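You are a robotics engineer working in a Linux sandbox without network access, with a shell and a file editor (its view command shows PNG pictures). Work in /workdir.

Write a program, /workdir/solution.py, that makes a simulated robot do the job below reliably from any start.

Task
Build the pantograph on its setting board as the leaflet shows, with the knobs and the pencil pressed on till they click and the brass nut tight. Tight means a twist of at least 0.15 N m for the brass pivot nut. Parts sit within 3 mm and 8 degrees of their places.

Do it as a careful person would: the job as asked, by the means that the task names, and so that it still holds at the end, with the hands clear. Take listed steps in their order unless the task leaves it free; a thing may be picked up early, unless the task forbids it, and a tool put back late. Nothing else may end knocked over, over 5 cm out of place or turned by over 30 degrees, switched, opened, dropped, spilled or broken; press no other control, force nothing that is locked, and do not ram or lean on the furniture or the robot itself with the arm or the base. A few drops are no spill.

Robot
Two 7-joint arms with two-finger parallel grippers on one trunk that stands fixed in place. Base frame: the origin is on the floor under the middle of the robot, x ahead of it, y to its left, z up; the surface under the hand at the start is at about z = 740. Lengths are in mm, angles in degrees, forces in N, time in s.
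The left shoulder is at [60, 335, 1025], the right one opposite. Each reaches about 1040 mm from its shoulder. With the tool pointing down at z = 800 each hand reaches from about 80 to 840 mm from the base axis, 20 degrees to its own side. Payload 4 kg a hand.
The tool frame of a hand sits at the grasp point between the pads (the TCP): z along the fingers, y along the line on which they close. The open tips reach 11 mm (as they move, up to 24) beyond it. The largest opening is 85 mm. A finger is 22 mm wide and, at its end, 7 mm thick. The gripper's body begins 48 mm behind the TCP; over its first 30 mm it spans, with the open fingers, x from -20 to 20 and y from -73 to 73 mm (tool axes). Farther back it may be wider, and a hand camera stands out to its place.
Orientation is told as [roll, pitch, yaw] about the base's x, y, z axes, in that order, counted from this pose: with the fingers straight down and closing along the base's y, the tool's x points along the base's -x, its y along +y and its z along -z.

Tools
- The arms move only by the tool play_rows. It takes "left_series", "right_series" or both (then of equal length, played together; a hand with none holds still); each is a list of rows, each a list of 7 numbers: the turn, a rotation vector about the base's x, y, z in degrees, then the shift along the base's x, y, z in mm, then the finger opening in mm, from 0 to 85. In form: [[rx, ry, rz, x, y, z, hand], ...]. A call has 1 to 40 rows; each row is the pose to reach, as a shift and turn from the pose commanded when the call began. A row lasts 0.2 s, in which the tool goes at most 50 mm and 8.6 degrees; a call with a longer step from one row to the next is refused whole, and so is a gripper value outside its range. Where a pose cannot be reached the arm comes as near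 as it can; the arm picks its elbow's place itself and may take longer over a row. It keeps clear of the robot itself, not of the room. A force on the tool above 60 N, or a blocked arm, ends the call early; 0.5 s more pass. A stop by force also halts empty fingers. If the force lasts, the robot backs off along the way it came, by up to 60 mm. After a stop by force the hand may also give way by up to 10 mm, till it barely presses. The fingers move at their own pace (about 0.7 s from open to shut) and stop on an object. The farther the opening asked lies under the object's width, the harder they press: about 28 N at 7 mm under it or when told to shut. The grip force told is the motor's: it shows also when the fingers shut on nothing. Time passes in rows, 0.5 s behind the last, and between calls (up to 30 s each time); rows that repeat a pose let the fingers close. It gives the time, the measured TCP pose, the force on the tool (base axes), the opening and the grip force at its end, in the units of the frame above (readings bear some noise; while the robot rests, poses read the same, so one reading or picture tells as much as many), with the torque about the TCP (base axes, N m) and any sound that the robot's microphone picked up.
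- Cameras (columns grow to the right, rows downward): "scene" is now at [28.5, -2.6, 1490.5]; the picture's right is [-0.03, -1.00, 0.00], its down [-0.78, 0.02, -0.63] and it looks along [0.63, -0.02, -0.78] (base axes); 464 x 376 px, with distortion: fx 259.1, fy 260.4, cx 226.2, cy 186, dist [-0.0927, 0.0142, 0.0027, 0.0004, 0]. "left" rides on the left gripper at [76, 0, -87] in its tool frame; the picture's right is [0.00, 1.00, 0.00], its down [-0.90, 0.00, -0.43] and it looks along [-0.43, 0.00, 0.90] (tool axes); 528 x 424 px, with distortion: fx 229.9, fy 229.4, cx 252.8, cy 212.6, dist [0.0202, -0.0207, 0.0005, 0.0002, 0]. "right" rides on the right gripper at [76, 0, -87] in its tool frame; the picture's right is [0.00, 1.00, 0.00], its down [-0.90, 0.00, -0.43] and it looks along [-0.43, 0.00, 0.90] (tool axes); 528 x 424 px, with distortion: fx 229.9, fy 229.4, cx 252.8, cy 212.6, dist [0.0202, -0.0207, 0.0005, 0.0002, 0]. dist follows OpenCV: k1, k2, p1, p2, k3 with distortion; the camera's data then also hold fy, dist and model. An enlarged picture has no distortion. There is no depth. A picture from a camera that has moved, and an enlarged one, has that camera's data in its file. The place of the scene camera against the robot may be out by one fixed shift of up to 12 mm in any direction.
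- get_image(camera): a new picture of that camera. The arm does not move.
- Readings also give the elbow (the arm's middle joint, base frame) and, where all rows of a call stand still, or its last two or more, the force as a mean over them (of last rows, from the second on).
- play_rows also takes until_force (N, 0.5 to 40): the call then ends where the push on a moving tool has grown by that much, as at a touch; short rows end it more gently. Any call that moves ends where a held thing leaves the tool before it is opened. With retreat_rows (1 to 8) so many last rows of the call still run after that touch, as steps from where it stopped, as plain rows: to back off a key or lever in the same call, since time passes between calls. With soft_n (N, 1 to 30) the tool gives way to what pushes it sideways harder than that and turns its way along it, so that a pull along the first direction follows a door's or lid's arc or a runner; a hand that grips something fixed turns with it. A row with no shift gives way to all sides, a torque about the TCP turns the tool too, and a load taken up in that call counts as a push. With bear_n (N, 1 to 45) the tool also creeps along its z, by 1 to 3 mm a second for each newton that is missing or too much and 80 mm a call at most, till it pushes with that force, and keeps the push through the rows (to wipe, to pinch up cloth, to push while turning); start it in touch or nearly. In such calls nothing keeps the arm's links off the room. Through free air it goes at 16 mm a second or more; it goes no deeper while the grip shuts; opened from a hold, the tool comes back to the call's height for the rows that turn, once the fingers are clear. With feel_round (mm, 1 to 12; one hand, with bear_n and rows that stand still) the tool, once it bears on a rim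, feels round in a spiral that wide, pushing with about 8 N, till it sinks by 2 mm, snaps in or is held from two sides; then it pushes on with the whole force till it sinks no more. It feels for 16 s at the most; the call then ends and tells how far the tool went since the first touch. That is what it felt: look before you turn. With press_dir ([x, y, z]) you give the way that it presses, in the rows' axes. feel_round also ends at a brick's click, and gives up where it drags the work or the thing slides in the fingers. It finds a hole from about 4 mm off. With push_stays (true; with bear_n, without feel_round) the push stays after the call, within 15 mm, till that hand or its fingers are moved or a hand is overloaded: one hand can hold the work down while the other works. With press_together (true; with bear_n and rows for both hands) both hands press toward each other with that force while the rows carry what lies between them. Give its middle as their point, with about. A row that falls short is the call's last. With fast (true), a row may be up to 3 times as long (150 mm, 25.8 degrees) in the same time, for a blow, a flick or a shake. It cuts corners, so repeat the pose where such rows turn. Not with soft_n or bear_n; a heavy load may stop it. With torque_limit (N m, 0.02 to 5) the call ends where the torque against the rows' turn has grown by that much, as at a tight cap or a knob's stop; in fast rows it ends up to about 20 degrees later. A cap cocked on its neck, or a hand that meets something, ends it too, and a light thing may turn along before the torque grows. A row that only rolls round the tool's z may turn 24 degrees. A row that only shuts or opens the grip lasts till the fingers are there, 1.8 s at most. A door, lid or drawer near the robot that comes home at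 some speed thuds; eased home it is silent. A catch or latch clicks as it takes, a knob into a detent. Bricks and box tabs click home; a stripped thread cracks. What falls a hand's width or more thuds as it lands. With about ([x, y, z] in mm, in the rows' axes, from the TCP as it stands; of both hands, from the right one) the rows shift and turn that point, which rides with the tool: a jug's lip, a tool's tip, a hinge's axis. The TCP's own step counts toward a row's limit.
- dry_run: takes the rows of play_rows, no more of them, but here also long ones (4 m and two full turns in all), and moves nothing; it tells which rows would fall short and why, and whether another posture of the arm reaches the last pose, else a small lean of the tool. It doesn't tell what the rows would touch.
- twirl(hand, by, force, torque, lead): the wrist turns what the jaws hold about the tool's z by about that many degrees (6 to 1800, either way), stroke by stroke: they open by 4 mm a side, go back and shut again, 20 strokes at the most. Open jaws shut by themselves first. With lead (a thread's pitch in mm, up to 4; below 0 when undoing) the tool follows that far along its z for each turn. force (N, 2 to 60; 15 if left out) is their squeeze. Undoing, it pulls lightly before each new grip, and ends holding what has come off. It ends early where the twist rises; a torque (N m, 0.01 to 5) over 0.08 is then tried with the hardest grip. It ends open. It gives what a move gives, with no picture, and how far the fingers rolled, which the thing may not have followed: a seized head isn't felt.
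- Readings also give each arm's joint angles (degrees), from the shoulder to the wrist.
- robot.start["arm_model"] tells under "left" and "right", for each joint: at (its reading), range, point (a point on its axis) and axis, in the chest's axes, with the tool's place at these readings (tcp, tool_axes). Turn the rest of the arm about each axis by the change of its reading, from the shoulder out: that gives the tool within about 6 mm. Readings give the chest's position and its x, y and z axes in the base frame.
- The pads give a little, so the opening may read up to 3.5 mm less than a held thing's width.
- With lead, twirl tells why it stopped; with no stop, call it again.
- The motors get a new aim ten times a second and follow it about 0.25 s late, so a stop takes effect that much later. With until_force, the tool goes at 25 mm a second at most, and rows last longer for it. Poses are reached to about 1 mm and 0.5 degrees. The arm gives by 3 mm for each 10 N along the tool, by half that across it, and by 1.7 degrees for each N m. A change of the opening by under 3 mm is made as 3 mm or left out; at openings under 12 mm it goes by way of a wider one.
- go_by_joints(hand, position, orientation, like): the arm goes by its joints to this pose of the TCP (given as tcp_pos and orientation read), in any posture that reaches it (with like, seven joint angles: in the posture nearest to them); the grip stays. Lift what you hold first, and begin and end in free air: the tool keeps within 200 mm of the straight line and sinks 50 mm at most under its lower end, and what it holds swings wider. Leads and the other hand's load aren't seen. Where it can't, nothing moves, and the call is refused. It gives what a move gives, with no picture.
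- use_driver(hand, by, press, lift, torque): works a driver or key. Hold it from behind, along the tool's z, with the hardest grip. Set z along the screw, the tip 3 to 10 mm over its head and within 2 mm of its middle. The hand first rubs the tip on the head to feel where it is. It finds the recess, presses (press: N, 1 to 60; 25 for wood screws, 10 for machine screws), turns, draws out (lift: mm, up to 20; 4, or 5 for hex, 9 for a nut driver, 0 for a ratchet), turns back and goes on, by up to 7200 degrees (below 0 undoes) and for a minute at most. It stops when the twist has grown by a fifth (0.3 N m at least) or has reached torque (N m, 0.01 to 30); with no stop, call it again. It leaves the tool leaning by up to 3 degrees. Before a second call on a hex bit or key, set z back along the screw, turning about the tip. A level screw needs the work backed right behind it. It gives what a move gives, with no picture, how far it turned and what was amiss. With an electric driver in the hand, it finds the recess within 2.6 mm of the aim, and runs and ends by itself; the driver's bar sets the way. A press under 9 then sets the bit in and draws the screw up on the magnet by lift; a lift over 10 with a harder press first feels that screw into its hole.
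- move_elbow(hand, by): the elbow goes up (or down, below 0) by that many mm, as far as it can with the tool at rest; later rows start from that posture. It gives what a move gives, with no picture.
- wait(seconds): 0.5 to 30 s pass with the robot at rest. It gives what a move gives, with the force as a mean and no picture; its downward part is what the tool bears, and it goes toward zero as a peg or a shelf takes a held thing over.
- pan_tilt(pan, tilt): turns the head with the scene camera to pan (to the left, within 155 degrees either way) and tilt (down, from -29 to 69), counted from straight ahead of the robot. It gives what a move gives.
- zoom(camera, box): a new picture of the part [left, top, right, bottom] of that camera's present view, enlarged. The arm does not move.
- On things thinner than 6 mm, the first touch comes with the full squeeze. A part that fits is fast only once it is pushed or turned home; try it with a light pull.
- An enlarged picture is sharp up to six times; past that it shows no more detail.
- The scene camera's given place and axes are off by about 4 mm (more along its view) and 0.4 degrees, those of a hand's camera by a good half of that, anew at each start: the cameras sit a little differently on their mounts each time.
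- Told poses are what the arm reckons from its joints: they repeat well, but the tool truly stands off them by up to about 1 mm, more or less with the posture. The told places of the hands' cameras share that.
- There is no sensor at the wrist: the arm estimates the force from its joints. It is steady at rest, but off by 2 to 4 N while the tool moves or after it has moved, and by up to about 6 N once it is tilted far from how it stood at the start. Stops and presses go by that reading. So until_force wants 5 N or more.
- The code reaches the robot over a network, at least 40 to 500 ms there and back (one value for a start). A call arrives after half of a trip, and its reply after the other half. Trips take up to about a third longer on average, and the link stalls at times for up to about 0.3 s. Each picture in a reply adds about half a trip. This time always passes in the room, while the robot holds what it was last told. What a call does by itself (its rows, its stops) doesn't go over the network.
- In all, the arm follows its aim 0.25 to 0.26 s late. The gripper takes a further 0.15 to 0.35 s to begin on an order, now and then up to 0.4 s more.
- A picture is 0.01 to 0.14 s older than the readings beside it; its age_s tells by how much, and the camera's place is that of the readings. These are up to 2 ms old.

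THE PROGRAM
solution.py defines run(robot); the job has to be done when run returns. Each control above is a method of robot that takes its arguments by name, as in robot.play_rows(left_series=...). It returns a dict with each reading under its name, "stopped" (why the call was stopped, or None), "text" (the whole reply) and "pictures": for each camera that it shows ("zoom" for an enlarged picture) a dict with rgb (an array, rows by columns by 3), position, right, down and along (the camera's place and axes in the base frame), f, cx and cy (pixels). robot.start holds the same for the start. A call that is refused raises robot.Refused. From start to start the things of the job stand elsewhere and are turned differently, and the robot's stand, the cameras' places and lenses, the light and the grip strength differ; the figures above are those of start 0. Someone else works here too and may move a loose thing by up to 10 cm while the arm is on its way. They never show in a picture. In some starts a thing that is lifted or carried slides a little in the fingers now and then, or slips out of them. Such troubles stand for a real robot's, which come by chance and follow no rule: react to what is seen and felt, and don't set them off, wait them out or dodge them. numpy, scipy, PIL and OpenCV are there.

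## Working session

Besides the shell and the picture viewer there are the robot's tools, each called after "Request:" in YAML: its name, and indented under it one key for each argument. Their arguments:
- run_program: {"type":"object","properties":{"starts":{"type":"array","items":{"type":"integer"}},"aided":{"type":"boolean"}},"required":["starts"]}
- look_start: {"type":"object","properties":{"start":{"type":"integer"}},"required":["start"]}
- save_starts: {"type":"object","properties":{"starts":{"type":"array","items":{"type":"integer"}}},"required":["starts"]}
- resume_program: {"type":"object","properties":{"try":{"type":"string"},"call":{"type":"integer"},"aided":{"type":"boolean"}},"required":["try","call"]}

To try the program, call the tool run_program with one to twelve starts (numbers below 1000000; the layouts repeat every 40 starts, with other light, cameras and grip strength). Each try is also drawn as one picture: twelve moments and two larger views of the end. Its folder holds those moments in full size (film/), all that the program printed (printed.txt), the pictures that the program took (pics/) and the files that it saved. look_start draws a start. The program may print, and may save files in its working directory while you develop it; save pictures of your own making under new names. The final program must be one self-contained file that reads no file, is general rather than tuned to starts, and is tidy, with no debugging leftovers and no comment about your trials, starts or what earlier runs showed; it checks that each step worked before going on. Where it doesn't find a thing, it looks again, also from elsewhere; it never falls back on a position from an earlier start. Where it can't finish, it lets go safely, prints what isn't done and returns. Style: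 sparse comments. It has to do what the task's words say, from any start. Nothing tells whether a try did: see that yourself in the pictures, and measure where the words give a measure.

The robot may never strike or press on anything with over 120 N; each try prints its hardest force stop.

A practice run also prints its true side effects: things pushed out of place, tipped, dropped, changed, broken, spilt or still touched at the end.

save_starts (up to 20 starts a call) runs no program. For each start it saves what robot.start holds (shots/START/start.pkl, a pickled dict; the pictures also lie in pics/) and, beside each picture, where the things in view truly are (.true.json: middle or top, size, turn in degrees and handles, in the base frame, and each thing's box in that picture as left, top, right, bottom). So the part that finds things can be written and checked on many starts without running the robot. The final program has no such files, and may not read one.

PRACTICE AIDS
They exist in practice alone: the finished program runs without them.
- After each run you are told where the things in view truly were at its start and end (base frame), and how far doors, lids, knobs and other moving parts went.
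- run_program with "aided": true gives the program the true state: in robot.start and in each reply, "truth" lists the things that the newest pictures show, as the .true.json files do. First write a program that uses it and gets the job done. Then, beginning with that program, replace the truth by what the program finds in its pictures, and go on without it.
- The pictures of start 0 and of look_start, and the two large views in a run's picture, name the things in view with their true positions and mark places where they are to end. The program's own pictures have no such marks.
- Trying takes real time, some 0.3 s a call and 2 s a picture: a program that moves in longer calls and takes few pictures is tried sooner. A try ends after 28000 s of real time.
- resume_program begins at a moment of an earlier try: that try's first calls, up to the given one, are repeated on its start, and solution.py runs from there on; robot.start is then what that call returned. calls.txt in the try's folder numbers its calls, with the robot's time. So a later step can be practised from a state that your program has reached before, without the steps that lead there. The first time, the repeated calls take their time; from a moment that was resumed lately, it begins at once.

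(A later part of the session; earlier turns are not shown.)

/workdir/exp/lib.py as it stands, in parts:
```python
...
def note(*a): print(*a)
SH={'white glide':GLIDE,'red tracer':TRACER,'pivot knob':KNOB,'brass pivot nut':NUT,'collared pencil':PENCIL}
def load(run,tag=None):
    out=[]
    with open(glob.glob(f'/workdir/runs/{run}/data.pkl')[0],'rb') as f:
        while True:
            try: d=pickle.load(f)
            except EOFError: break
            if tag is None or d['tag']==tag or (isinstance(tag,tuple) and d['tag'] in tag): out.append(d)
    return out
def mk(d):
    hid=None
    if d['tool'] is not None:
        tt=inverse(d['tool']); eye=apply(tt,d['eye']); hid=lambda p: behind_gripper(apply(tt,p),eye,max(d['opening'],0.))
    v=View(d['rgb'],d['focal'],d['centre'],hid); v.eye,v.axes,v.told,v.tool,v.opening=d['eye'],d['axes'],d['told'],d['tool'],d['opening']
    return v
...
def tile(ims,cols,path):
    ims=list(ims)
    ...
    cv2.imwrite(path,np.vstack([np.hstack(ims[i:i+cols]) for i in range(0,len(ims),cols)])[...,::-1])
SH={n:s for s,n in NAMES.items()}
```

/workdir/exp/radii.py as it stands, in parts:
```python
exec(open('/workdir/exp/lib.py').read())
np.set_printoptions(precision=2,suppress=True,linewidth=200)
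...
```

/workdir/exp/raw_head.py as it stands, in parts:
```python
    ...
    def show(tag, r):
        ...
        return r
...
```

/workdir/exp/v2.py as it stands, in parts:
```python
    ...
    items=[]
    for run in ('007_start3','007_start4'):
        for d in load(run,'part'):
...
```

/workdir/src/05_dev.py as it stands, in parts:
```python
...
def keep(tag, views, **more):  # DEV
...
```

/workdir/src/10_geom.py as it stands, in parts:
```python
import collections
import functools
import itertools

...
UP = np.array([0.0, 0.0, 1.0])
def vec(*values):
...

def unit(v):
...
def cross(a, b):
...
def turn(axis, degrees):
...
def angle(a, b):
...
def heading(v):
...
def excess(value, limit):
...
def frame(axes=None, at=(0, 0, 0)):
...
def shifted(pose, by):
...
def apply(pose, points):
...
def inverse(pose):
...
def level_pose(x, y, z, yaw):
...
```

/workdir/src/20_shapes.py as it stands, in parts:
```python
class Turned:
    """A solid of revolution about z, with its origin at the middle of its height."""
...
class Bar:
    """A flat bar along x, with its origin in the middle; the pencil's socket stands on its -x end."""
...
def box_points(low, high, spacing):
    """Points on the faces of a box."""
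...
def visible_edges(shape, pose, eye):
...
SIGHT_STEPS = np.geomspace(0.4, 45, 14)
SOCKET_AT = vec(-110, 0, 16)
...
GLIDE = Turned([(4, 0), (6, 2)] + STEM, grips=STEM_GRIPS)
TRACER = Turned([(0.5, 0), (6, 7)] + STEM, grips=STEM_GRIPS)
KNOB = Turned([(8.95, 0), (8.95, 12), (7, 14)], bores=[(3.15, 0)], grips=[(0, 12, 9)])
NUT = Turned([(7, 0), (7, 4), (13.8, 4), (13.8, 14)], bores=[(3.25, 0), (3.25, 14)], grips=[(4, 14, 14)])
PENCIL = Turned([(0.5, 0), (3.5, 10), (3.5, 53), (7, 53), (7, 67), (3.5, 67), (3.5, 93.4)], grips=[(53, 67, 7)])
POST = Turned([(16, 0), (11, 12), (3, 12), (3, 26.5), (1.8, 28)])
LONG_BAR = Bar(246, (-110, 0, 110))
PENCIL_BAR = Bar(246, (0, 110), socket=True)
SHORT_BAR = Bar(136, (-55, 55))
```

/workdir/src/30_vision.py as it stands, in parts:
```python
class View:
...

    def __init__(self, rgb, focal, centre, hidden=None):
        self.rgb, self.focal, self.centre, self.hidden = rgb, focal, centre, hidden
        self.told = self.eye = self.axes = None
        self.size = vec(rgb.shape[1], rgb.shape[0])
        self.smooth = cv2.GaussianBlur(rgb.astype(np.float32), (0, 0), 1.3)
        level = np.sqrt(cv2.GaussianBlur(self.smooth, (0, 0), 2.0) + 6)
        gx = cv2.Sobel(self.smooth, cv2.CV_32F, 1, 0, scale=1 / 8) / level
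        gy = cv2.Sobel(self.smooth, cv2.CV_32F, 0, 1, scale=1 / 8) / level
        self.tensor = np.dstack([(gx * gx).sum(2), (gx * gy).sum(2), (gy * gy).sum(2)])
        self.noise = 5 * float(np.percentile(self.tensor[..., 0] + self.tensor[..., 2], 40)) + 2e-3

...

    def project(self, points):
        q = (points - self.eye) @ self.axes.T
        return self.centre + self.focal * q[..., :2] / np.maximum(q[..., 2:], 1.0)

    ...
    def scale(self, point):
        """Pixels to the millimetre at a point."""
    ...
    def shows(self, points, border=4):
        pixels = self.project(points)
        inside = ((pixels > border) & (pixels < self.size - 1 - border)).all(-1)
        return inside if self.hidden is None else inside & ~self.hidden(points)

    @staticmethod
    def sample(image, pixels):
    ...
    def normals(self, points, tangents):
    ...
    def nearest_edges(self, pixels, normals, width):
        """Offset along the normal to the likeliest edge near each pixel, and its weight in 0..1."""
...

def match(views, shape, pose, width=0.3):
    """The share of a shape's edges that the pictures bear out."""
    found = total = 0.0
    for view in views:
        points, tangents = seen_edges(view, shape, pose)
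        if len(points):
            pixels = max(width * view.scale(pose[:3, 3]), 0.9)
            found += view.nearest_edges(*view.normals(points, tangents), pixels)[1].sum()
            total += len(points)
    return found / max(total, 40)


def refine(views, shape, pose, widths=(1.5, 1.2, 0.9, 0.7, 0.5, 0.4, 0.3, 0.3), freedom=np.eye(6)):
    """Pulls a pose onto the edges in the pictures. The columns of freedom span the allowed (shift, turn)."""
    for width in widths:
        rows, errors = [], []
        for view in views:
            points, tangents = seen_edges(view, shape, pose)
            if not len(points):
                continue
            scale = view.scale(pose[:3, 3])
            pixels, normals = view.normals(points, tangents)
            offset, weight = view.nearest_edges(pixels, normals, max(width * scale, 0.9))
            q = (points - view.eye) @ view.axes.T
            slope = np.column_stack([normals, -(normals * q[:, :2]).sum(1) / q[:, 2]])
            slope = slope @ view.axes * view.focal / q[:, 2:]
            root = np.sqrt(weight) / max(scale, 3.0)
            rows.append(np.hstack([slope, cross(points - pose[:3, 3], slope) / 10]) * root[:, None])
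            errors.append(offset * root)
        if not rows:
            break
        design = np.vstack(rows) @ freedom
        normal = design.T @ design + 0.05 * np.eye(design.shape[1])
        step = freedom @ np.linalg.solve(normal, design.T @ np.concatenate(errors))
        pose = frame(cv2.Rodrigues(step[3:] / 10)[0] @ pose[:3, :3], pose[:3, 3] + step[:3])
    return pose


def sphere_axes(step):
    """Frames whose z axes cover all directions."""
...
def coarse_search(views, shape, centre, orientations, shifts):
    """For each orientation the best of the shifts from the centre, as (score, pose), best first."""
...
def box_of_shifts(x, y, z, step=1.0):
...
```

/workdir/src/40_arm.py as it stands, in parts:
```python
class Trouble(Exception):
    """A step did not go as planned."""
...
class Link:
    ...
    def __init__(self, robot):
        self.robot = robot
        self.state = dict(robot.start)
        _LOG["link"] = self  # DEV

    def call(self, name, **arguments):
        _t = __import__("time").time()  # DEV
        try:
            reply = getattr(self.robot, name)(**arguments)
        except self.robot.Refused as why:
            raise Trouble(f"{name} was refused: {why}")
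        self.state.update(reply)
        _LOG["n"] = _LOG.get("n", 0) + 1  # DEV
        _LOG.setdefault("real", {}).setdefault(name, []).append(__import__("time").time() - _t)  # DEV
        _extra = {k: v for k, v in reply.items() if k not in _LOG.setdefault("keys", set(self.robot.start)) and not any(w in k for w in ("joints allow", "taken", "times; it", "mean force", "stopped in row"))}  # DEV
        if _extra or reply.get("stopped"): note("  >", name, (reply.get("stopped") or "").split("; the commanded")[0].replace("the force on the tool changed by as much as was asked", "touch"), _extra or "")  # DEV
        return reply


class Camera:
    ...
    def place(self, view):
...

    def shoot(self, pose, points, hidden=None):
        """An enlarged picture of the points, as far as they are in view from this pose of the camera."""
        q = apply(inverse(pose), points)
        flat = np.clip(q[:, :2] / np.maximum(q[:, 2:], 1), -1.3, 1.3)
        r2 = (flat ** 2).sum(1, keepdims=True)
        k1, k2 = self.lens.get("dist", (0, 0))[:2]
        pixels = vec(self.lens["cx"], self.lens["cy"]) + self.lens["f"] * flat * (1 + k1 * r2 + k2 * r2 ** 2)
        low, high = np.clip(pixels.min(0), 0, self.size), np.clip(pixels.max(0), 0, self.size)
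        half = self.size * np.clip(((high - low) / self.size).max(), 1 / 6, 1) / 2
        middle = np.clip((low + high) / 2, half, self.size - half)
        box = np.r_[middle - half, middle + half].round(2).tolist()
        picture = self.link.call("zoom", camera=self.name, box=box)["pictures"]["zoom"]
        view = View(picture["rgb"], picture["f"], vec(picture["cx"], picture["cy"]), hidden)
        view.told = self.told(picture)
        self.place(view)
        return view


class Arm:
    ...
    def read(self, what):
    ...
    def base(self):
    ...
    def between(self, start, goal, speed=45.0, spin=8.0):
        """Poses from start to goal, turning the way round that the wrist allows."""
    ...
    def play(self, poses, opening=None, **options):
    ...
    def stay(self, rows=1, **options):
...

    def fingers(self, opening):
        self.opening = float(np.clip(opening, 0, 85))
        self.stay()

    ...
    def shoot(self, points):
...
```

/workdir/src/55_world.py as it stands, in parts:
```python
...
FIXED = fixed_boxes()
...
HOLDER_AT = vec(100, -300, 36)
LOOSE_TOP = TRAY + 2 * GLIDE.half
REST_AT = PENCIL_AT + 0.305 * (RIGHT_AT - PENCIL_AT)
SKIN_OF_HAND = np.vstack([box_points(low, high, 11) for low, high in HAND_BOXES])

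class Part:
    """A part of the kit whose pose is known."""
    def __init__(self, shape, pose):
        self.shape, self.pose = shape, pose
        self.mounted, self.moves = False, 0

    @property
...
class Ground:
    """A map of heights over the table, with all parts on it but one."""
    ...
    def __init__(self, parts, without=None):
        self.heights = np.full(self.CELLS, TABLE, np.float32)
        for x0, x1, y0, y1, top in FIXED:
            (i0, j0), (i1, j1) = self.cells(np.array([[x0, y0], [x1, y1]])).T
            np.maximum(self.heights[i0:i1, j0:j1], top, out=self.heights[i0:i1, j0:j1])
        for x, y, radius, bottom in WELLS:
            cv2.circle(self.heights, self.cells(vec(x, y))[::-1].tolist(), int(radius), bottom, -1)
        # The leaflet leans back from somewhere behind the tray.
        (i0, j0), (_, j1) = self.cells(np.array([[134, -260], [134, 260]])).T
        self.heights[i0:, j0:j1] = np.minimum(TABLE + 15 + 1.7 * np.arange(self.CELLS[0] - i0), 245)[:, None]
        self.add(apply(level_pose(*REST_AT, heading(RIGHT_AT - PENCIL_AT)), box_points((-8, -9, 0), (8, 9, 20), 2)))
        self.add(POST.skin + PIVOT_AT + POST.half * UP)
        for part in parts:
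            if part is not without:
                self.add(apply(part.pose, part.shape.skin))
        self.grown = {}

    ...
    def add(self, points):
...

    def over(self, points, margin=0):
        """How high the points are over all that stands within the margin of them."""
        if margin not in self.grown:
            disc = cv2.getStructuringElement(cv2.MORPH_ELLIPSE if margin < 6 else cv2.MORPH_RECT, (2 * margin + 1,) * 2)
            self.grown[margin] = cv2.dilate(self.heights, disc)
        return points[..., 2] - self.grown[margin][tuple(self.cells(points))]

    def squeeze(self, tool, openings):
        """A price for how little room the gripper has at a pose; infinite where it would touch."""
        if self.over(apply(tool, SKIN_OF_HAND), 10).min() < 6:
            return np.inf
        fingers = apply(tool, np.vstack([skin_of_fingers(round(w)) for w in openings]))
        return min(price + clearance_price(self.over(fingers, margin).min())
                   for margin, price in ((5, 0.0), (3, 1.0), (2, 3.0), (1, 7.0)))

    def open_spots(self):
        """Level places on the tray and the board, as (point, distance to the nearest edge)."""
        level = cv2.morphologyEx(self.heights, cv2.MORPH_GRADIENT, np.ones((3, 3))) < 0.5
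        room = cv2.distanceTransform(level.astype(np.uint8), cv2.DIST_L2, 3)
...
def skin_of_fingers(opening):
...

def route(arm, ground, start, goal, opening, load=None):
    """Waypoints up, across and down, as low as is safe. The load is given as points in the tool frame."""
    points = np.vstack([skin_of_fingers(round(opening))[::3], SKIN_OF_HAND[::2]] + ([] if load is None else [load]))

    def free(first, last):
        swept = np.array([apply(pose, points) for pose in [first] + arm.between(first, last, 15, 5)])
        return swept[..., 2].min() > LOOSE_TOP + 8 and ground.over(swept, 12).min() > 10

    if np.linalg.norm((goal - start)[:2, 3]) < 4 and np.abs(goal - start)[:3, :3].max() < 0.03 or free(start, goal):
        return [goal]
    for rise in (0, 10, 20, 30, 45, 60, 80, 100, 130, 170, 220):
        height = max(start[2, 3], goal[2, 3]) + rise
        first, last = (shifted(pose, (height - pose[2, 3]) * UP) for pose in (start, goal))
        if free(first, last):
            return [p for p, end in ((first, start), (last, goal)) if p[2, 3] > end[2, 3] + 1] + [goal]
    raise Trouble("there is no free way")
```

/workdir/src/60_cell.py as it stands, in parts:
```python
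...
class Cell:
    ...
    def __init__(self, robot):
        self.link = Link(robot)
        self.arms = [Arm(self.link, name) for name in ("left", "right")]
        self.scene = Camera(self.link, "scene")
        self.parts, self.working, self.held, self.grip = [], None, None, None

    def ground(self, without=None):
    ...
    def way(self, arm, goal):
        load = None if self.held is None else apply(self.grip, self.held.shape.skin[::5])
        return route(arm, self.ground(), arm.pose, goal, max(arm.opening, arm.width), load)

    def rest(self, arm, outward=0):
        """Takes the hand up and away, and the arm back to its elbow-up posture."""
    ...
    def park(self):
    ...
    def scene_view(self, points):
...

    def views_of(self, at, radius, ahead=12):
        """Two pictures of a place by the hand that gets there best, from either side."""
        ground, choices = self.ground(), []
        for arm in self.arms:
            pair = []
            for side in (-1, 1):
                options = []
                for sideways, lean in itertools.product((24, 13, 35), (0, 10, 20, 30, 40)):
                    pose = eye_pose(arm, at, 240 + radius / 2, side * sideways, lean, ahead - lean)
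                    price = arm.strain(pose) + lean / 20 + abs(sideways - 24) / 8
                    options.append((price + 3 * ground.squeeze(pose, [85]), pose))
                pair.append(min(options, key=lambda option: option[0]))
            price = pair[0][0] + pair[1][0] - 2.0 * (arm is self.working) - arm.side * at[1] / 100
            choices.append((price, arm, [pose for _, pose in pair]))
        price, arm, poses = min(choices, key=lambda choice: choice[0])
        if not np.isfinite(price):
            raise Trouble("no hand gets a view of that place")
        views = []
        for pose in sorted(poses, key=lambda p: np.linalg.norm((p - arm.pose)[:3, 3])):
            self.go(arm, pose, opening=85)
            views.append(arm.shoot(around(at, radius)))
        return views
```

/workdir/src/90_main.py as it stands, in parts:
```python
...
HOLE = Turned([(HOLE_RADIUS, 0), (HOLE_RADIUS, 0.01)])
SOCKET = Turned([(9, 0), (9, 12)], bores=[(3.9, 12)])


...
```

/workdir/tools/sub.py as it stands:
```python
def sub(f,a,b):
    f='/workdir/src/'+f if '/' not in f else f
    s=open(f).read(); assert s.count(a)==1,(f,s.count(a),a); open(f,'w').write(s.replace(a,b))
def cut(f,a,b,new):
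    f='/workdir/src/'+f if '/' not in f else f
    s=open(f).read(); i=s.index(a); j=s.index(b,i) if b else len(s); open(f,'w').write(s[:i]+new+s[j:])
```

View /workdir/view/a.png

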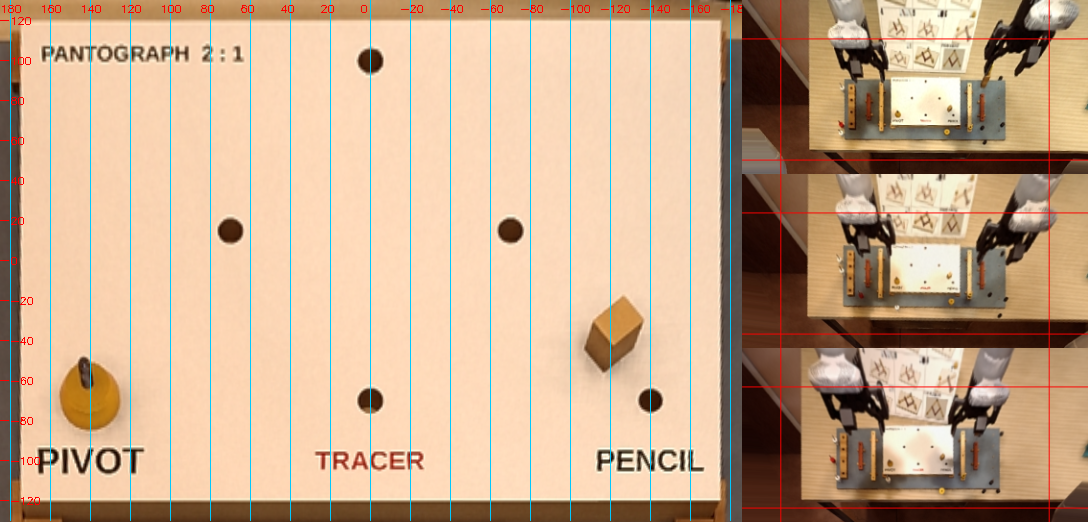

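```bash
cd /workdir; cp -r src exp/src_012; python3 - <<'EOF'
exec(open('tools/sub.py').read())
sub('10_geom.py','import collections\n','import collections\nimport copy\n')
sub('20_shapes.py','(7, 67), (3.5, 67), (3.5, 93.4)], grips=[(53, 67, 7)])','(7, 67), (3.7, 67), (3.7, 93.4)], grips=[(53, 67, 7)])')
sub('20_shapes.py','POST = Turned','SOCKET = Turned([(9, 0), (9, 12)], bores=[(3.9, 12)])\nPOST = Turned')
sub('20_shapes.py','SHORT_BAR = Bar(136, (-55, 55))\n','''SHORT_BAR = Bar(136, (-55, 55))
NAMES = {GLIDE: "white glide", TRACER: "red tracer", SHORT_BAR: "short bar", LONG_BAR: "plain long bar",
         PENCIL_BAR: "pencil bar", PENCIL: "pencil", KNOB: "knob", NUT: "brass nut"}
KIT = dict.fromkeys(NAMES, 1) | {GLIDE: 3, SHORT_BAR: 2, KNOB: 4}
''')
sub('30_vision.py','''    def project(self, points):''','''    def among(self, ground):
        """This view, knowing that what stands on the ground hides things too."""
        view = copy.copy(self)
        view.hidden = lambda points: ground.hides(points, self.eye) | self.hidden(points)
        return view

    def project(self, points):''')
sub('30_vision.py','def __init__(self, rgb, focal, centre, hidden=None):','def __init__(self, rgb, focal, centre, hidden):')
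sub('30_vision.py','''        inside = ((pixels > border) & (pixels < self.size - 1 - border)).all(-1)
        return inside if self.hidden is None else inside & ~self.hidden(points)
''','''        return ((pixels > border) & (pixels < self.size - 1 - border)).all(-1) & ~self.hidden(points)
''')
cut('30_vision.py','def match(','def refine(','''def match(views, shape, pose, width=0.3):
    """The share of a shape's edges that the pictures bear out."""
    found = total = 0.0
    for view in views:
        points, tangents = visible_edges(shape, pose, view.eye)
        shown = view.shows(points)
        total += max(shown.sum(), 0.3 * len(points), 20)
        if shown.any():
            pixels = max(width * view.scale(pose[:3, 3]), 0.9)
            found += view.nearest_edges(*view.normals(points[shown], tangents[shown]), pixels)[1].sum()
    return found / total


''')
sub('40_arm.py','def shoot(self, pose, points, hidden=None):','def shoot(self, pose, points, hidden=lambda points: np.False_):')
sub('40_arm.py','''        self.state = dict(robot.start)
''','''        self.state, self.clicks = dict(robot.start), 0
''')
sub('40_arm.py','''        self.state.update(reply)
''','''        self.state.update(reply)
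        self.clicks += any(sound in str(reply.get("heard")) for sound in ("snap", "click"))
''')
sub('40_arm.py','''    def fingers(self, opening):''','''    def bear(self, force, **options):
        down = (-UP @ self.base[:3, :3]).tolist()
        return self.stay(8, bear_n=force, press_dir=down, **options)

    def back_off(self, height):
        """Lifts the tool as far as it goes, whatever was commanded before."""
        self.aim = None
        self.play(self.between(self.pose, shifted(self.pose, height * UP), 20))
        self.aim = None

    def fingers(self, opening):''')
sub('55_world.py','''        self.mounted, self.moves = False, 0
''','''        self.step, self.fast, self.moves = None, False, 0
''')
cut('55_world.py','    def over(self, points, margin=0):','    def squeeze(','''    def over(self, points, margin=0):
        """How high the points are over the highest thing within the margin, or the lowest if that is negative."""
        if margin not in self.grown:
            form = cv2.MORPH_ELLIPSE if margin < 6 else cv2.MORPH_RECT
            disc = cv2.getStructuringElement(form, (2 * abs(margin) + 1,) * 2)
            self.grown[margin] = (cv2.dilate if margin > 0 else cv2.erode)(self.heights, disc)
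        return points[..., 2] - self.grown[margin][tuple(self.cells(points))]

    def hides(self, points, eye):
        along = points[..., None, :] + unit(eye - points)[..., None, :] * SIGHT_STEPS[5:, None]
        return (self.over(along, -1) < -1.5).any(-1)

    def bears(self, shape, pose):
        """Whether a part could rest there, neither afloat nor sunk into anything."""
        skin = apply(pose, shape.skin)
        return self.over(skin, 4).min() < 5 and np.percentile(self.over(skin, -4), 2) > -4.5

''')
cut('55_world.py','def route(',None,'''def route(arm, ground, start, goal, opening, load=np.empty((0, 3))):
    """Waypoints up, across and down, as low as is safe. The load is given as points in the tool frame."""
    hand = np.vstack([skin_of_fingers(round(opening))[::3], SKIN_OF_HAND[::2]])
    droop = np.r_[np.zeros(len(hand)), 4 + 0.1 * np.linalg.norm(load, axis=1)][:, None] * UP
    points = np.vstack([hand, load])

    def free(first, last):
        swept = np.array([apply(pose, points) - droop for pose in [first] + arm.between(first, last, 15, 5)])
        return swept[..., 2].min() > LOOSE_TOP + 6 and ground.over(swept, 12).min() > 8

    if np.linalg.norm((goal - start)[:2, 3]) < 4 and np.abs(goal - start)[:3, :3].max() < 0.03:
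        return [goal]
    for height in min(start[2, 3], goal[2, 3]) + np.r_[0:90:10, 90:300:25]:
        first, last = (shifted(pose, excess(height, pose[2, 3]) * UP) for pose in (start, goal))
        if free(first, last):
            return [p for p, end in ((first, start), (last, goal)) if p[2, 3] > end[2, 3] + 1] + [goal]
    raise Trouble("there is no free way")
''')
sub('60_cell.py','''        load = None if self.held is None else apply(self.grip, self.held.shape.skin[::5])
        return route(arm, self.ground(), arm.pose, goal, max(arm.opening, arm.width), load)
''','''        load = [apply(self.grip, self.held.shape.skin[::5])] if self.held else []
        return route(arm, self.ground(), arm.pose, goal, max(arm.opening, arm.width), *load)
''')
sub('60_cell.py','''        self.parts, self.working, self.held, self.grip = [], None, None, None
''','''        self.parts, self.hints = [], []
        self.head = self.working = self.held = self.grip = None

    def forget(self, part):
        """Gives up the part's pose, keeping it as a hint where to look first."""
        if part in self.parts:
            self.parts.remove(part)
            self.hints.append((part.shape, part.pose))

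    def lacks(self, shape):
        return sum(part.shape is shape for part in self.parts) < KIT[shape]
''')
sub('60_cell.py','def views_of(self, at, radius, ahead=12):','def views_of(self, at, radius):')
sub('60_cell.py','lean, ahead - lean)','lean, 12 - lean)')
EOF
cat > src/65_find.py <<'EOF'


LEVEL = np.eye(6)[:, [0, 1]]
LEVEL_AND_YAW = np.eye(6)[:, [0, 1, 5]]
# Weights on the logarithms of red, green and blue that make a kind of part stand out from around it by about 1.
DARK, RED, YELLOW, WOOD = vec(-1.3, 0, 0), vec(1, -1, 0), vec(0, 1.4, -1.4), vec(2.2, 0, -2.2)
TINTS = {GLIDE: vec(0, 0, 2.6), TRACER: RED, KNOB: DARK, NUT: YELLOW, PENCIL: YELLOW,
         SHORT_BAR: 2 * RED, LONG_BAR: WOOD, PENCIL_BAR: WOOD}
LABELS = [((-108, 112), (-92, 168)), ((-106, -29), (-94, 29)), ((-107, -168), (-93, -112)), ((98, 62), (109, 166))]


class Chart:
    """Pictures from one place, laid out in the plane of the board's top, that tell where to look for parts."""

    STEP = 2.0
    XS, YS = np.arange(-300, 300, STEP), np.arange(-640, 640, STEP)

    def __init__(self, views):
        self.eye, self.layers, self.tried = views[0].eye, [], collections.defaultdict(list)
        self.grid = np.stack([*np.meshgrid(self.XS, self.YS, indexing="ij"), np.zeros((len(self.XS), len(self.YS)))], -1)
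        for view in views:
            shown = cv2.erode(view.shows(self.grid, 1).astype(np.uint8), np.ones((7, 7)))
            self.layers.append((np.log(view.sample(view.smooth, view.project(self.grid)) + 20), shown))
        boxes = [box_points((x0, y0, TRAY), (x1, y1, top), 2) for x0, x1, y0, y1, top in FIXED[1:]]
        self.board = self.cover([boxes[0]])
        self.leaflet = (self.grid[..., 0] > 134) & (np.abs(self.grid[..., 1]) < 235 + 0.3 * (self.grid[..., 0] - 134))
        labels = [box_points((*low, 0), (*high, 0), 2) for low, high in LABELS]
        self.furniture = self.cover(boxes[1:] + labels + ON_BOARD + [box_points(h - 4, h + 4, 2) for h in HOLES])

    def cover(self, clouds):
        """The cells that these clouds of points hide."""
        mask = np.zeros(self.grid.shape[:2], np.uint8)
        for points in clouds:
            flat = self.eye + (points - self.eye) * self.eye[2] / (self.eye[2] - points[:, 2:])
            cells = np.round((flat[:, :2] - self.grid[0, 0, :2]) / self.STEP).astype(int)
            mask[tuple(np.clip(cells, 0, np.array(mask.shape) - 1).T)] = 1
        return cv2.dilate(mask, cv2.getStructuringElement(cv2.MORPH_ELLIPSE, (5, 5))) > 0

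    def contrast(self, tint):
        disc = cv2.getStructuringElement(cv2.MORPH_ELLIPSE, (25, 25))
        return np.max([cv2.morphologyEx(image @ tint.astype(np.float32), cv2.MORPH_TOPHAT, disc) * shown
                       for image, shown in self.layers], 0)

    def evidence(self, shape, parts):
        contrast, dimmed = self.contrast(TINTS[shape]), np.where(self.furniture, 0.15, 1)
        if shape is GLIDE:
            # On the white board only its pin and its shading show.
            contrast = np.where(self.board, self.contrast(DARK) * dimmed, contrast)
        else:
            contrast = contrast * dimmed
        known = self.cover([apply(part.pose, part.shape.skin) for part in parts] + self.tried[shape])
        return (np.minimum(contrast, 1.2) * ~known * ~self.leaflet).astype(np.float32)

    def likeliest(self, shape, parts):
        """The rough pose of what looks most like a further part of this shape, or None."""
        evidence, best = self.evidence(shape, parts), (0.2, None, 0)
        for yaw in range(0, 180, 3) if isinstance(shape, Bar) else (0,):
            if isinstance(shape, Bar):
                mask = np.zeros((131, 131), np.float32)
                corners = cv2.boxPoints(((65, 65), (shape.extent[1], shape.extent[0]), -yaw))
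                cv2.fillConvexPoly(mask, np.round(corners).astype(int), 1)
                response = cv2.filter2D(evidence, -1, mask / mask.sum(), borderType=cv2.BORDER_CONSTANT)
            else:
                response = cv2.GaussianBlur(evidence, (0, 0), 2.5)
            if response.max() > best[0]:
                best = response.max(), self.grid[np.unravel_index(response.argmax(), response.shape)], yaw
        strength, point, yaw = best
        if point is None:
            return None
        pose = level_pose(*point, yaw)
        self.tried[shape].append(apply(pose, shape.skin if isinstance(shape, Bar) else box_points([-8] * 3, [8] * 3, 2)))
        note("likely", NAMES[shape], strength, point[:2], yaw)  # DEV
        return self.settled(shape, pose)

    def settled(self, shape, pose):
        """Slides a pose along the line of sight to where the part would rest."""
        ground, sight = Ground([]), unit(self.eye - pose[:3, 3])
        if shape is PENCIL and np.linalg.norm(cross(HOLDER_AT + 16 * UP - self.eye, sight)) < 22:
            return frame(at=HOLDER_AT + (PENCIL.half - 53) * UP)
        lift = 7 if shape in (GLIDE, TRACER) else 0
        foot = shape.skin[shape.skin[:, 2] == -4] - 3 * UP if isinstance(shape, Bar) else -(8 + lift) * UP
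        for z in np.arange(TABLE, 40):
            trial = shifted(pose, sight * z / sight[2])
            if ground.over(apply(trial, foot), -3).min() >= 0:
                break
        return trial


def tidy_pose(shape, pose):
    """Takes a slight tilt for none, and turns a round part's x axis downhill."""
    axes, tilt = pose[:3, :3], angle(pose[:3, 2], UP)
    if isinstance(shape, Bar):
        if tilt > 135 and not shape.socket:
            return tidy_pose(shape, pose @ frame(turn((1, 0, 0), 180)))
        return level_pose(*pose[:3, 3], heading(axes[:, 0])) if tilt < 1.5 else pose
    tilt = 0 if tilt < 3.5 else 180 if tilt > 176.5 else tilt
    return level_pose(*pose[:3, 3], heading(axes[:, 2]) if tilt % 180 else 0) @ frame(turn((0, 1, 0), tilt))


def best_fit(views, ground, shape, rough):
    """The pose near a rough one that the pictures bear out best, as (match, pose)."""
    if isinstance(shape, Bar):
        orientations = [turn(UP, yaw) @ rough[:3, :3] @ turn((0, 1, 0), pitch)
                        for yaw in np.arange(-8, 8.1) for pitch in (0, -5, 5, -11, 11)]
        shifts = box_of_shifts(16, 16, 10)
    else:
        orientations, shifts = sphere_axes(13), box_of_shifts(18, 18, 16)
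    shifts = shifts[ground.over(rough[:3, 3] + shifts, -4) > 0]
    guesses = [pose for _, pose in coarse_search(views, shape, rough[:3, 3], orientations, shifts)] if len(shifts) else []
    guesses = [pose for pose in guesses[:80] if ground.bears(shape, pose)][:12] + guesses[:12]
    views = [view.among(ground) for view in views]
    poses = [refine(views, shape, pose) for pose in [rough] + guesses]
    score, pose = max(((match(views, shape, pose) * ground.bears(shape, pose), pose) for pose in poses),
                      key=lambda fit: fit[0])
    return score, tidy_pose(shape, refine(views, shape, pose, (0.5, 0.4, 0.3, 0.3)))


def identify(views, shape, pose):
    """Tells look-alikes apart: the tracer by its colour, the pencil bar by its socket."""
    if shape in (GLIDE, TRACER):
        flange = apply(pose, shape.skin[np.hypot(*shape.skin[:, :2].T) > 10] * (0.7, 0.7, 1))
        colour = np.median([view.sample(view.smooth, view.project(flange)) for view in views], (0, 1))
        return (TRACER if np.log(colour + 5) @ RED > 0.8 else GLIDE), pose
    if shape is LONG_BAR:
        ends = pose @ shape.spins
        sockets = [end @ frame(at=SOCKET_AT - SOCKET.half * UP) for end in ends]
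        scores = [match(views, SOCKET, refine(views, SOCKET, socket, (1.0, 0.6, 0.4, 0.3), LEVEL)) for socket in sockets]
        note("  sockets", np.array(scores))  # DEV
        if max(scores) > 0.36:
            return PENCIL_BAR, ends[np.argmax(scores)]
    return shape, pose


def examine(cell, shape, rough):
    """Looks closely at a place, and takes a part that shows there among the known ones."""
    try:
        views = cell.views_of(rough[:3, 3], shape.reach + 25)
    except Trouble as why:
        note("examine:", why)  # DEV
        return None
    model = LONG_BAR if shape is PENCIL_BAR else shape
    score, pose = best_fit(views, cell.ground(), model, rough)
    shape, pose = identify(views, model, pose)
    note("examine", NAMES[shape], rough[:3, 3], "->", pose[:3, 3], "tilt", angle(pose[:3, 2], UP), "score", score)  # DEV
    keep("examine", views, shape=NAMES[shape], rough=rough, pose=pose, score=score, parts=[(NAMES[p.shape], p.pose) for p in cell.parts])  # DEV
    if score < 0.42 or not cell.lacks(shape):
        return None
    cell.parts.append(Part(shape, pose))
    return cell.parts[-1]


def charts(cell):
    """Ever more charts of the table: from the head first, then from the hands."""
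    for _ in range(2):
        cell.park()
        views = [cell.scene_view(np.array([(x, y, TRAY) for x in (-270, 260) for y in span]))
                 for span in ((150, 580), (-220, 220), (-580, -150))]
        keep("scene", views, parts=[(NAMES[p.shape], p.pose) for p in cell.parts])  # DEV
        yield Chart(views)
    for x, y in ((-20, 0), (60, -380), (-120, -380), (-120, 380), (60, 380)):
        try:
            views = cell.views_of(vec(x, y, TRAY), 200)
        except Trouble:
            continue
        keep("sweep", views, parts=[(NAMES[p.shape], p.pose) for p in cell.parts])  # DEV
        yield from (Chart([view]) for view in views)


def survey(cell, shapes):
    """Looks for the parts of these shapes that are not known, first where they were last seen."""
    while cell.hints:
        shape, rough = cell.hints.pop()
        if cell.lacks(shape):
            examine(cell, shape, rough)
    lookouts = charts(cell)
    while any(map(cell.lacks, shapes)) and (chart := next(lookouts, None)):
        for shape in shapes:
            misses = 0
            while cell.lacks(shape) and misses < 3 and (rough := chart.likeliest(shape, cell.parts)) is not None:
                misses += examine(cell, shape, rough) is None
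EOF
python3 - <<'EOF'
exec(open('/workdir/tools/sub.py').read())
sub('55_world.py','''SKIN_OF_HAND =''','''ON_BOARD = [apply(level_pose(*REST_AT, heading(RIGHT_AT - PENCIL_AT)), box_points((-8, -9, 0), (8, 9, 20), 2)),
            POST.skin + PIVOT_AT + POST.half * UP]
SKIN_OF_HAND =''')
sub('55_world.py','''        self.add(apply(level_pose(*REST_AT, heading(RIGHT_AT - PENCIL_AT)), box_points((-8, -9, 0), (8, 9, 20), 2)))
        self.add(POST.skin + PIVOT_AT + POST.half * UP)
        for part in parts:
            if part is not without:
                self.add(apply(part.pose, part.shape.skin))
''','''        for points in ON_BOARD + [apply(part.pose, part.shape.skin) for part in parts if part is not without]:
            self.add(points)
''')
sub('/workdir/exp/lib.py',"    hid=None\n","    hid=lambda p: np.False_\n")
sub('/workdir/exp/lib.py',"SH={n:s for s,n in NAMES.items()}","SH.update({n:s for s,n in NAMES.items()})")
EOF
cat > exp/d0.py <<'EOF'
exec(open('/workdir/exp/lib.py').read())
np.set_printoptions(precision=1,suppress=True,linewidth=200)
ims=[]
for r in ('007_start3','007_start4'):
    d=load(r,'scene')[0]; V=[mk(v) for v in d['views']]; B=d['board']
    for v in V: v.place(inverse(B)@frame(v.axes.T,v.eye))
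    t0=time.time(); ch=Chart(V); parts=[]
    T=[(SH[t['name']],apply(inverse(B),t['centre'])) for t in d['truth'] if t['name'] in SH]
    for sh in NAMES:
        if sh in (GLIDE,KNOB,NUT,LONG_BAR): ims.append(np.repeat(np.clip(ch.evidence(sh,parts)[::-1,::-1,None]*210,0,255).astype(np.uint8),3,2))
        for k in range(KIT[sh]+1):
            p=ch.likeliest(sh,parts)
            if p is not None:
                e=min(((p[:3,3]-c) for s,c in T if s is sh),key=np.linalg.norm,default=None); print('      err',e)
                if k<KIT[sh] and isinstance(sh,Bar): parts.append(Part(sh,p)); 
                if sh is LONG_BAR: break
    print(time.time()-t0)
tile(ims,2,'view/a.png')
EOF
python3 exp/d0.py | paste - - | cut -c1-130
```

```text
likely white glide 1.1999959 [-222.  116.] 0	      err [ -79.4 -185.2  -20.8]
likely white glide 1.199991 [-224. -186.] 0	      err [ -81.5 -494.4  -20.8]
likely white glide 1.1999393 [-224. -222.] 0	      err [ -81.5 -531.2  -20.8]
likely white glide 1.1998968 [-224. -258.] 0	      err [ -81.5 -568.1  -20.8]
likely red tracer 1.1124945 [-174.  140.] 0	      err [ 2.3  1.6 -8.8]
likely red tracer 0.68419147 [ -28. -288.] 0	      err [ 149.4 -429.4   -8.8]
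likely short bar 0.79063165 [-30. 286.] 0	      err [-4.8 -3.3  7.2]
likely short bar 0.76963073 [ -32. -288.] 0	      err [-6.1  1.9  7.2]
likely short bar 0.42336866 [ -38. -224.] 0	      err [-3.2 63.6 -4.8]
likely plain long bar 0.9776314 [-32. 220.] 0	      err [-6.8 -4.4  7.2]
likely pencil bar 0.9640453 [ -32. -224.] 0	      err [-6.2  1.   1.2]
likely pencil bar 0.5813801 [-124.  -26.] 90	      err [-102.7  198.7    8.2]
likely pencil 1.1550972 [-178.  -86.] 0	      err [-271.3  214.3  -40.8]
likely pencil 0.65840447 [ 168. -322.] 0	      err [0.2 0.4 0.9]
likely knob 1.0907073 [  8. 192.] 0	      err [209.9 527.6  13.2]
likely knob 1.078564 [  36. -446.] 0	      err [-1.4  1.1  1.2]
likely knob 1.072211 [-24. 190.] 0	      err [177.3 525.6  13.2]
likely knob 1.0695496 [  64. -188.] 0	      err [-27.1 196.6   1.2]
likely knob 1.0679352 [ -22. -398.] 0	      err [-4.5  1.9  1.2]
likely brass nut 1.1550972 [-178.  -86.] 0	      err [ 4.4 -0.   1.2]
likely brass nut 0.65840447 [ 168. -322.] 0	      err [ 368.6 -244.   -10.8]
4.590570688247681	likely white glide 1.2000002 [-222.  252.] 0
      err [-166.9 -190.4    3.8]	likely white glide 1.1999997 [-224. -102.] 0
      err [-169.  -552.8    3.8]	likely white glide 1.1999996 [-224.  144.] 0
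      err [-169.  -301.     3.8]	likely white glide 1.1999986 [-224. -144.] 0
      err [-169.  -595.8    3.8]	likely red tracer 1.1249295 [-128.  316.] 0
      err [ 2.9  1.9 -9.2]	likely red tracer 0.7080774 [ -44. -286.] 0
      err [  87.5 -604.4   -9.2]	likely short bar 0.79227716 [ -30. -286.] 0
      err [-3.9  3.5  6.8]	likely short bar 0.76850194 [-30. 288.] 0
      err [-3.4 -1.7  6.8]	likely short bar 0.39603263 [ -38. -220.] 0
      err [-3.1 64.9 -5.2]	likely plain long bar 0.983108 [ -32. -222.] 0
      err [  -5.4 -447.4    6.8]	likely pencil bar 0.9469483 [-32. 222.] 0
      err [ -5.8 447.2   0.8]	likely pencil bar 0.57845247 [-124.  -22.] 90
      err [-102.2  203.6    7.8]	likely pencil 1.0152133 [ -34. -420.] 0
      err [-115.9 -136.3  -53.2]	likely pencil 0.6785152 [ 158. -332.] 0
      err [ 0.4 -0.2  0.5]	likely knob 1.0985647 [  66. -188.] 0
      err [-65.2 217.7  12.8]	likely knob 1.0892913 [  4. 194.] 0
      err [204.9 464.4  12.8]	likely knob 1.0697397 [  -2. -194.] 0
      err [132.7 144.8   0.8]	likely knob 1.0588971 [ 120. -396.] 0
      err [ 1.2 -1.5  0.8]	likely knob 1.0565047 [-28. 194.] 0
      err [172.4 464.4  12.8]	likely brass nut 1.0152133 [ -34. -420.] 0
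      err [-1.  -2.2  0.8]	likely brass nut 0.6785152 [ 158. -332.] 0
      err [197.5  88.8   0.8]	4.368281602859497
```

View /workdir/view/a.png

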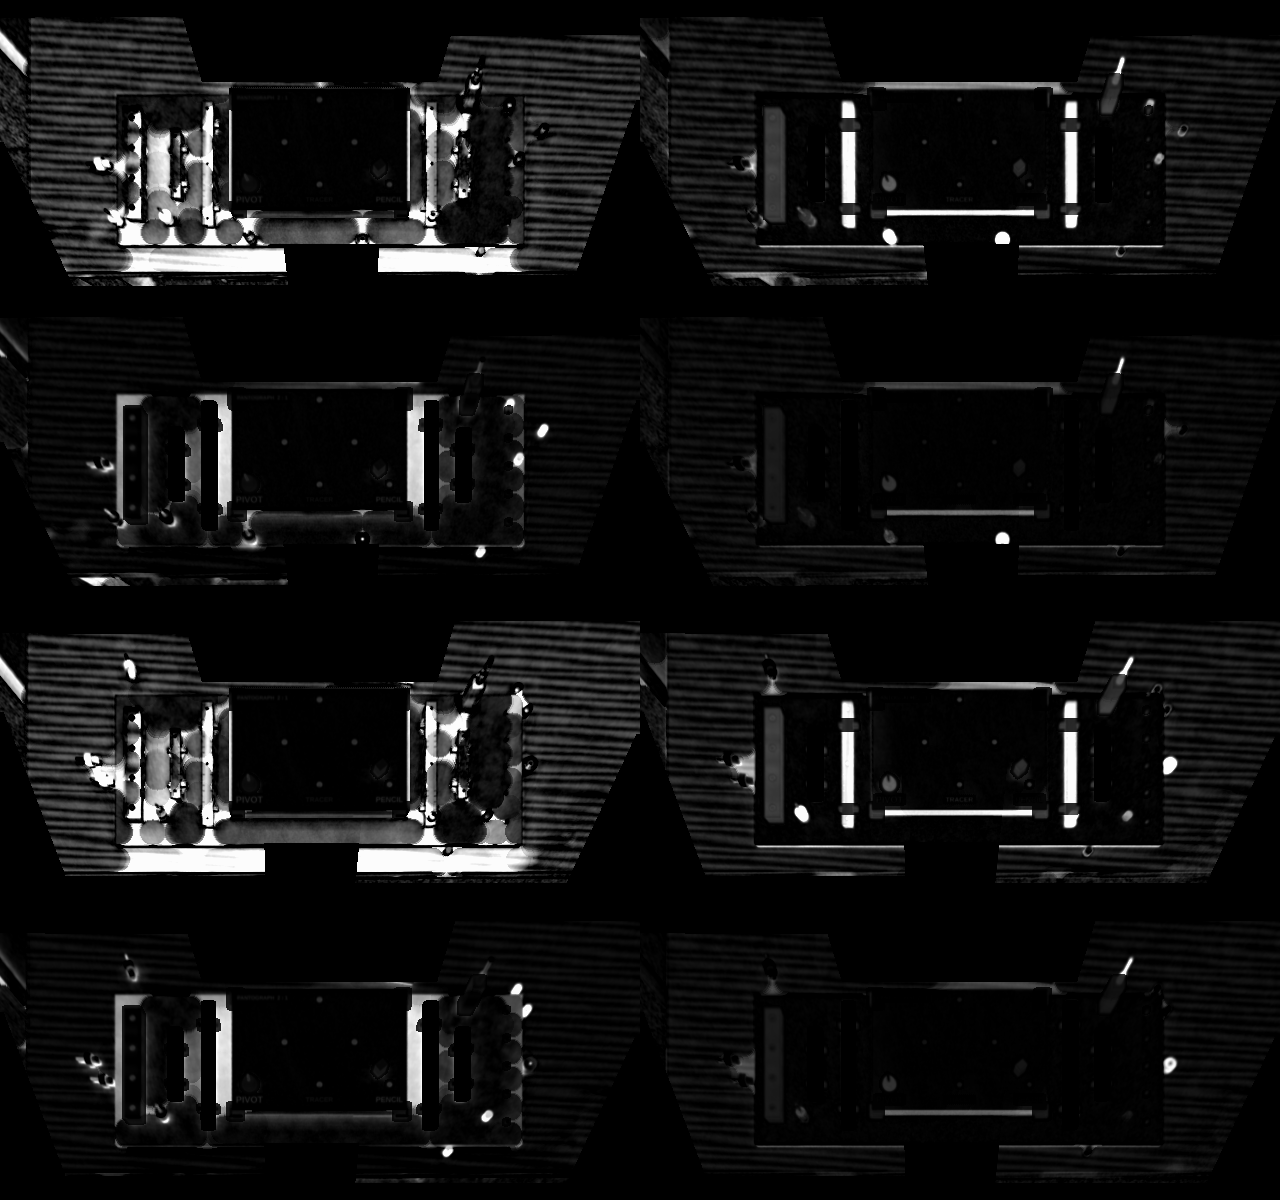

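```bash
cd /workdir; python3 - <<'EOF'
exec(open('/workdir/tools/sub.py').read())
cut('65_find.py','# Weights on the logarithms','LABELS =','''# Colour tests, as weights on the logarithms of red, green and blue against the tray's grey, and an offset.
WOOD, YELLOW, SHADE = [(2.2, 0, -2.2, 0)], [(0, 2.5, -2.5, -1.2)], [(-1.6, 0, 0, 1.3)]
TINTS = {GLIDE: [(0, 0, 3, -0.4), (-4, 0, 4, 1.5)], TRACER: [(2, -2, 0, -1.3)], KNOB: [(-2, 0, 0, -0.6)],
         NUT: YELLOW, PENCIL: YELLOW, SHORT_BAR: [(3, -3, 0, -0.9)], LONG_BAR: WOOD, PENCIL_BAR: WOOD}
''')
cut('65_find.py','        for view in views:\n            shown = cv2.erode','    def cover(','''        boxes = [box_points((x0, y0, TRAY), (x1, y1, top), 2) for x0, x1, y0, y1, top in FIXED]
        labels = [box_points((*low, 0), (*high, 0), 2) for low, high in LABELS]
        self.board = (np.abs(self.grid[..., :2]) < (116, 171)).all(-1)
        self.furniture = self.cover(boxes[2:] + labels + ON_BOARD + [box_points(h - 4, h + 4, 2) for h in HOLES])
        self.furniture |= self.cover(boxes[1:2]) & ~self.board
        self.leaflet = (self.grid[..., 0] > 134) & (np.abs(self.grid[..., 1]) < 235 + 0.3 * (self.grid[..., 0] - 134))
        tray = self.cover(boxes[:1]) & ~self.furniture & ~self.board
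        for view in views:
            shown = cv2.erode(view.shows(self.grid, 1).astype(np.uint8), np.ones((7, 7))) > 0
            image = np.log(view.sample(view.smooth, view.project(self.grid)) + 20)
            if (tray & shown).sum() > 500:
                self.layers.append((image - np.median(image[tray & shown], 0), shown))

''')
cut('65_find.py','    def contrast(','    def evidence(','''    def contrast(self, tint):
        """How well each cell passes the colour tests, where it is not part of a wide patch of that colour."""
        tests, disc = np.array(tint, np.float32).T, cv2.getStructuringElement(cv2.MORPH_ELLIPSE, (25, 25))
        best = np.zeros(self.board.shape, np.float32)
        for image, shown in self.layers:
            passed = np.maximum((image @ tests[:3] + tests[3]).min(-1), 0)
            best = np.maximum(best, cv2.morphologyEx(passed, cv2.MORPH_TOPHAT, disc) * shown)
        return best

''')
sub('65_find.py','''            contrast = np.where(self.board, self.contrast(DARK) * dimmed, contrast)
        else:
            contrast = contrast * dimmed
''','''            contrast = np.where(self.board, self.contrast(SHADE), contrast)
        contrast = contrast * dimmed
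''')
sub('65_find.py','''        contrast, dimmed = self.contrast(TINTS[shape]), np.where(self.furniture, 0.15, 1)
''','''        contrast = self.contrast(TINTS[shape])
''')
sub('65_find.py','''        contrast = contrast * dimmed
''','''        dimmed = self.furniture & (np.abs(self.grid[..., 1]) < 340) if shape in (GLIDE, TRACER) else self.furniture
        contrast = contrast * np.where(dimmed, 0.15, 1)
''')
sub('65_find.py',"np.log(colour + 5) @ RED > 0.8","colour[0] > 2.2 * colour[1]")
sub('65_find.py',"shape.skin[shape.skin[:, 2] == -4] - 3 * UP","shape.skin[shape.skin[:, 2] == -4] + 2 * UP")
EOF
sed -i 's/if k<KIT\[sh\] and isinstance(sh,Bar): parts.append(Part(sh,p)); /if k<KIT[sh] and isinstance(sh,Bar): parts.append(Part(sh,p))/' exp/d0.py
python3 exp/d0.py | grep -v '^[0-9]' | paste - - | cut -c1-130 | sed -E 's/ +/ /g; s/(\.[0-9]{2})[0-9]+/\1/'
```

```text
likely white glide 0.94 [-134. 306.] 0	 err [ 3.4 2.8 -8.8]
likely white glide 0.92 [-26. 442.] 0	 err [ 0.1 -2.2 4.2]
likely white glide 0.86 [-138. 410.] 0	 err [ 9.5 13.8 -20.8]
likely white glide 0.24 [-212. 82.] 0	 err [ -69.2 -220. -20.8]
likely red tracer 1.03 [-174. 140.] 0	 err [ 2.3 1.6 -8.8]
likely short bar 0.68 [-30. 286.] 0	 err [-1.1 -0.7 2.2]
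likely short bar 0.65 [ -32. -288.] 0	 err [-2.4 0.5 2.2]
likely short bar 0.24 [-218. 108.] 36	 err [-184.8 -177. -9.8]
likely plain long bar 0.96 [-32. 220.] 0	 err [-3. -2.2 2.2]
likely pencil bar 0.95 [ -32. -224.] 0	 err [-2.4 0. -3.8]
likely pencil bar 0.36 [124. -80.] 90	 err [155.8 145.2 -4.8]
likely pencil 1.10 [-178. -86.] 0	 err [-271.3 214.3 -40.8]
likely pencil 0.58 [ 168. -322.] 0	 err [0.2 0.4 0.9]
likely knob 1.09 [-264. 444.] 0	 err [-61.6 792.8 1.2]
likely knob 0.92 [ -20. -398.] 0	 err [-2.5 1.9 1.2]
likely knob 0.86 [ 38. -446.] 0	 err [0.7 1.1 1.2]
likely knob 0.68 [ 94. -382.] 0	 err [ 3.4 -0.7 1.2]
likely knob 0.68 [-264. 414.] 0	 err [-61.6 761.7 1.2]
likely brass nut 1.10 [-178. -86.] 0	 err [ 4.4 -0. 1.2]
likely brass nut 0.58 [ 168. -322.] 0	 err [ 368.6 -244. -10.8]
likely white glide 0.93 [-18. 462.] 0	 err [-0. -4.4 3.8]
likely white glide 0.92 [-60. 434.] 0	 err [-1.1 -4. 3.8]
likely white glide 0.85 [170. 382.] 0	 err [ 0.4 -0.5 3.8]
likely white glide 0.20 [-230. 118.] 0	 err [-175.1 -327.6 3.8]
likely red tracer 1.06 [-128. 316.] 0	 err [ 2.9 1.9 -9.2]
likely short bar 0.70 [ -30. -286.] 0	 err [-0.2 1.1 1.8]
likely short bar 0.64 [-32. 288.] 0	 err [-1.7 -0.1 1.8]
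likely short bar 0.24 [-94. 340.] 36	 err [-68.1 50. 7.8]
likely plain long bar 0.98 [ -32. -222.] 0	 err [ -1.7 -449.4 1.8]
likely pencil bar 0.93 [-32. 222.] 0	 err [ -2.1 448.3 -4.2]
likely pencil bar 0.36 [-62. 398.] 51	 err [-36.6 623. 1.8]
likely pencil 1.08 [ -34. -420.] 0	 err [-115.9 -136.3 -53.2]
likely pencil 0.63 [ 158. -332.] 0	 err [ 0.4 -0.2 0.5]
likely knob 0.91 [-136. -334.] 0	 err [-3.5 2.4 0.8]
likely knob 0.78 [134. 638.] 0	 err [348.8 925.7 0.8]
likely knob 0.74 [ 78. -414.] 0	 err [-0.2 -0.1 0.8]
likely knob 0.66 [ 120. -394.] 0	 err [1.2 0.6 0.8]
likely knob 0.66 [-204. -256.] 0	 err [-0.6 1.5 0.8]
likely brass nut 1.08 [ -34. -420.] 0	 err [-1. -2.2 0.8]
likely brass nut 0.63 [ 158. -332.] 0	 err [197.5 88.8 0.8]
```

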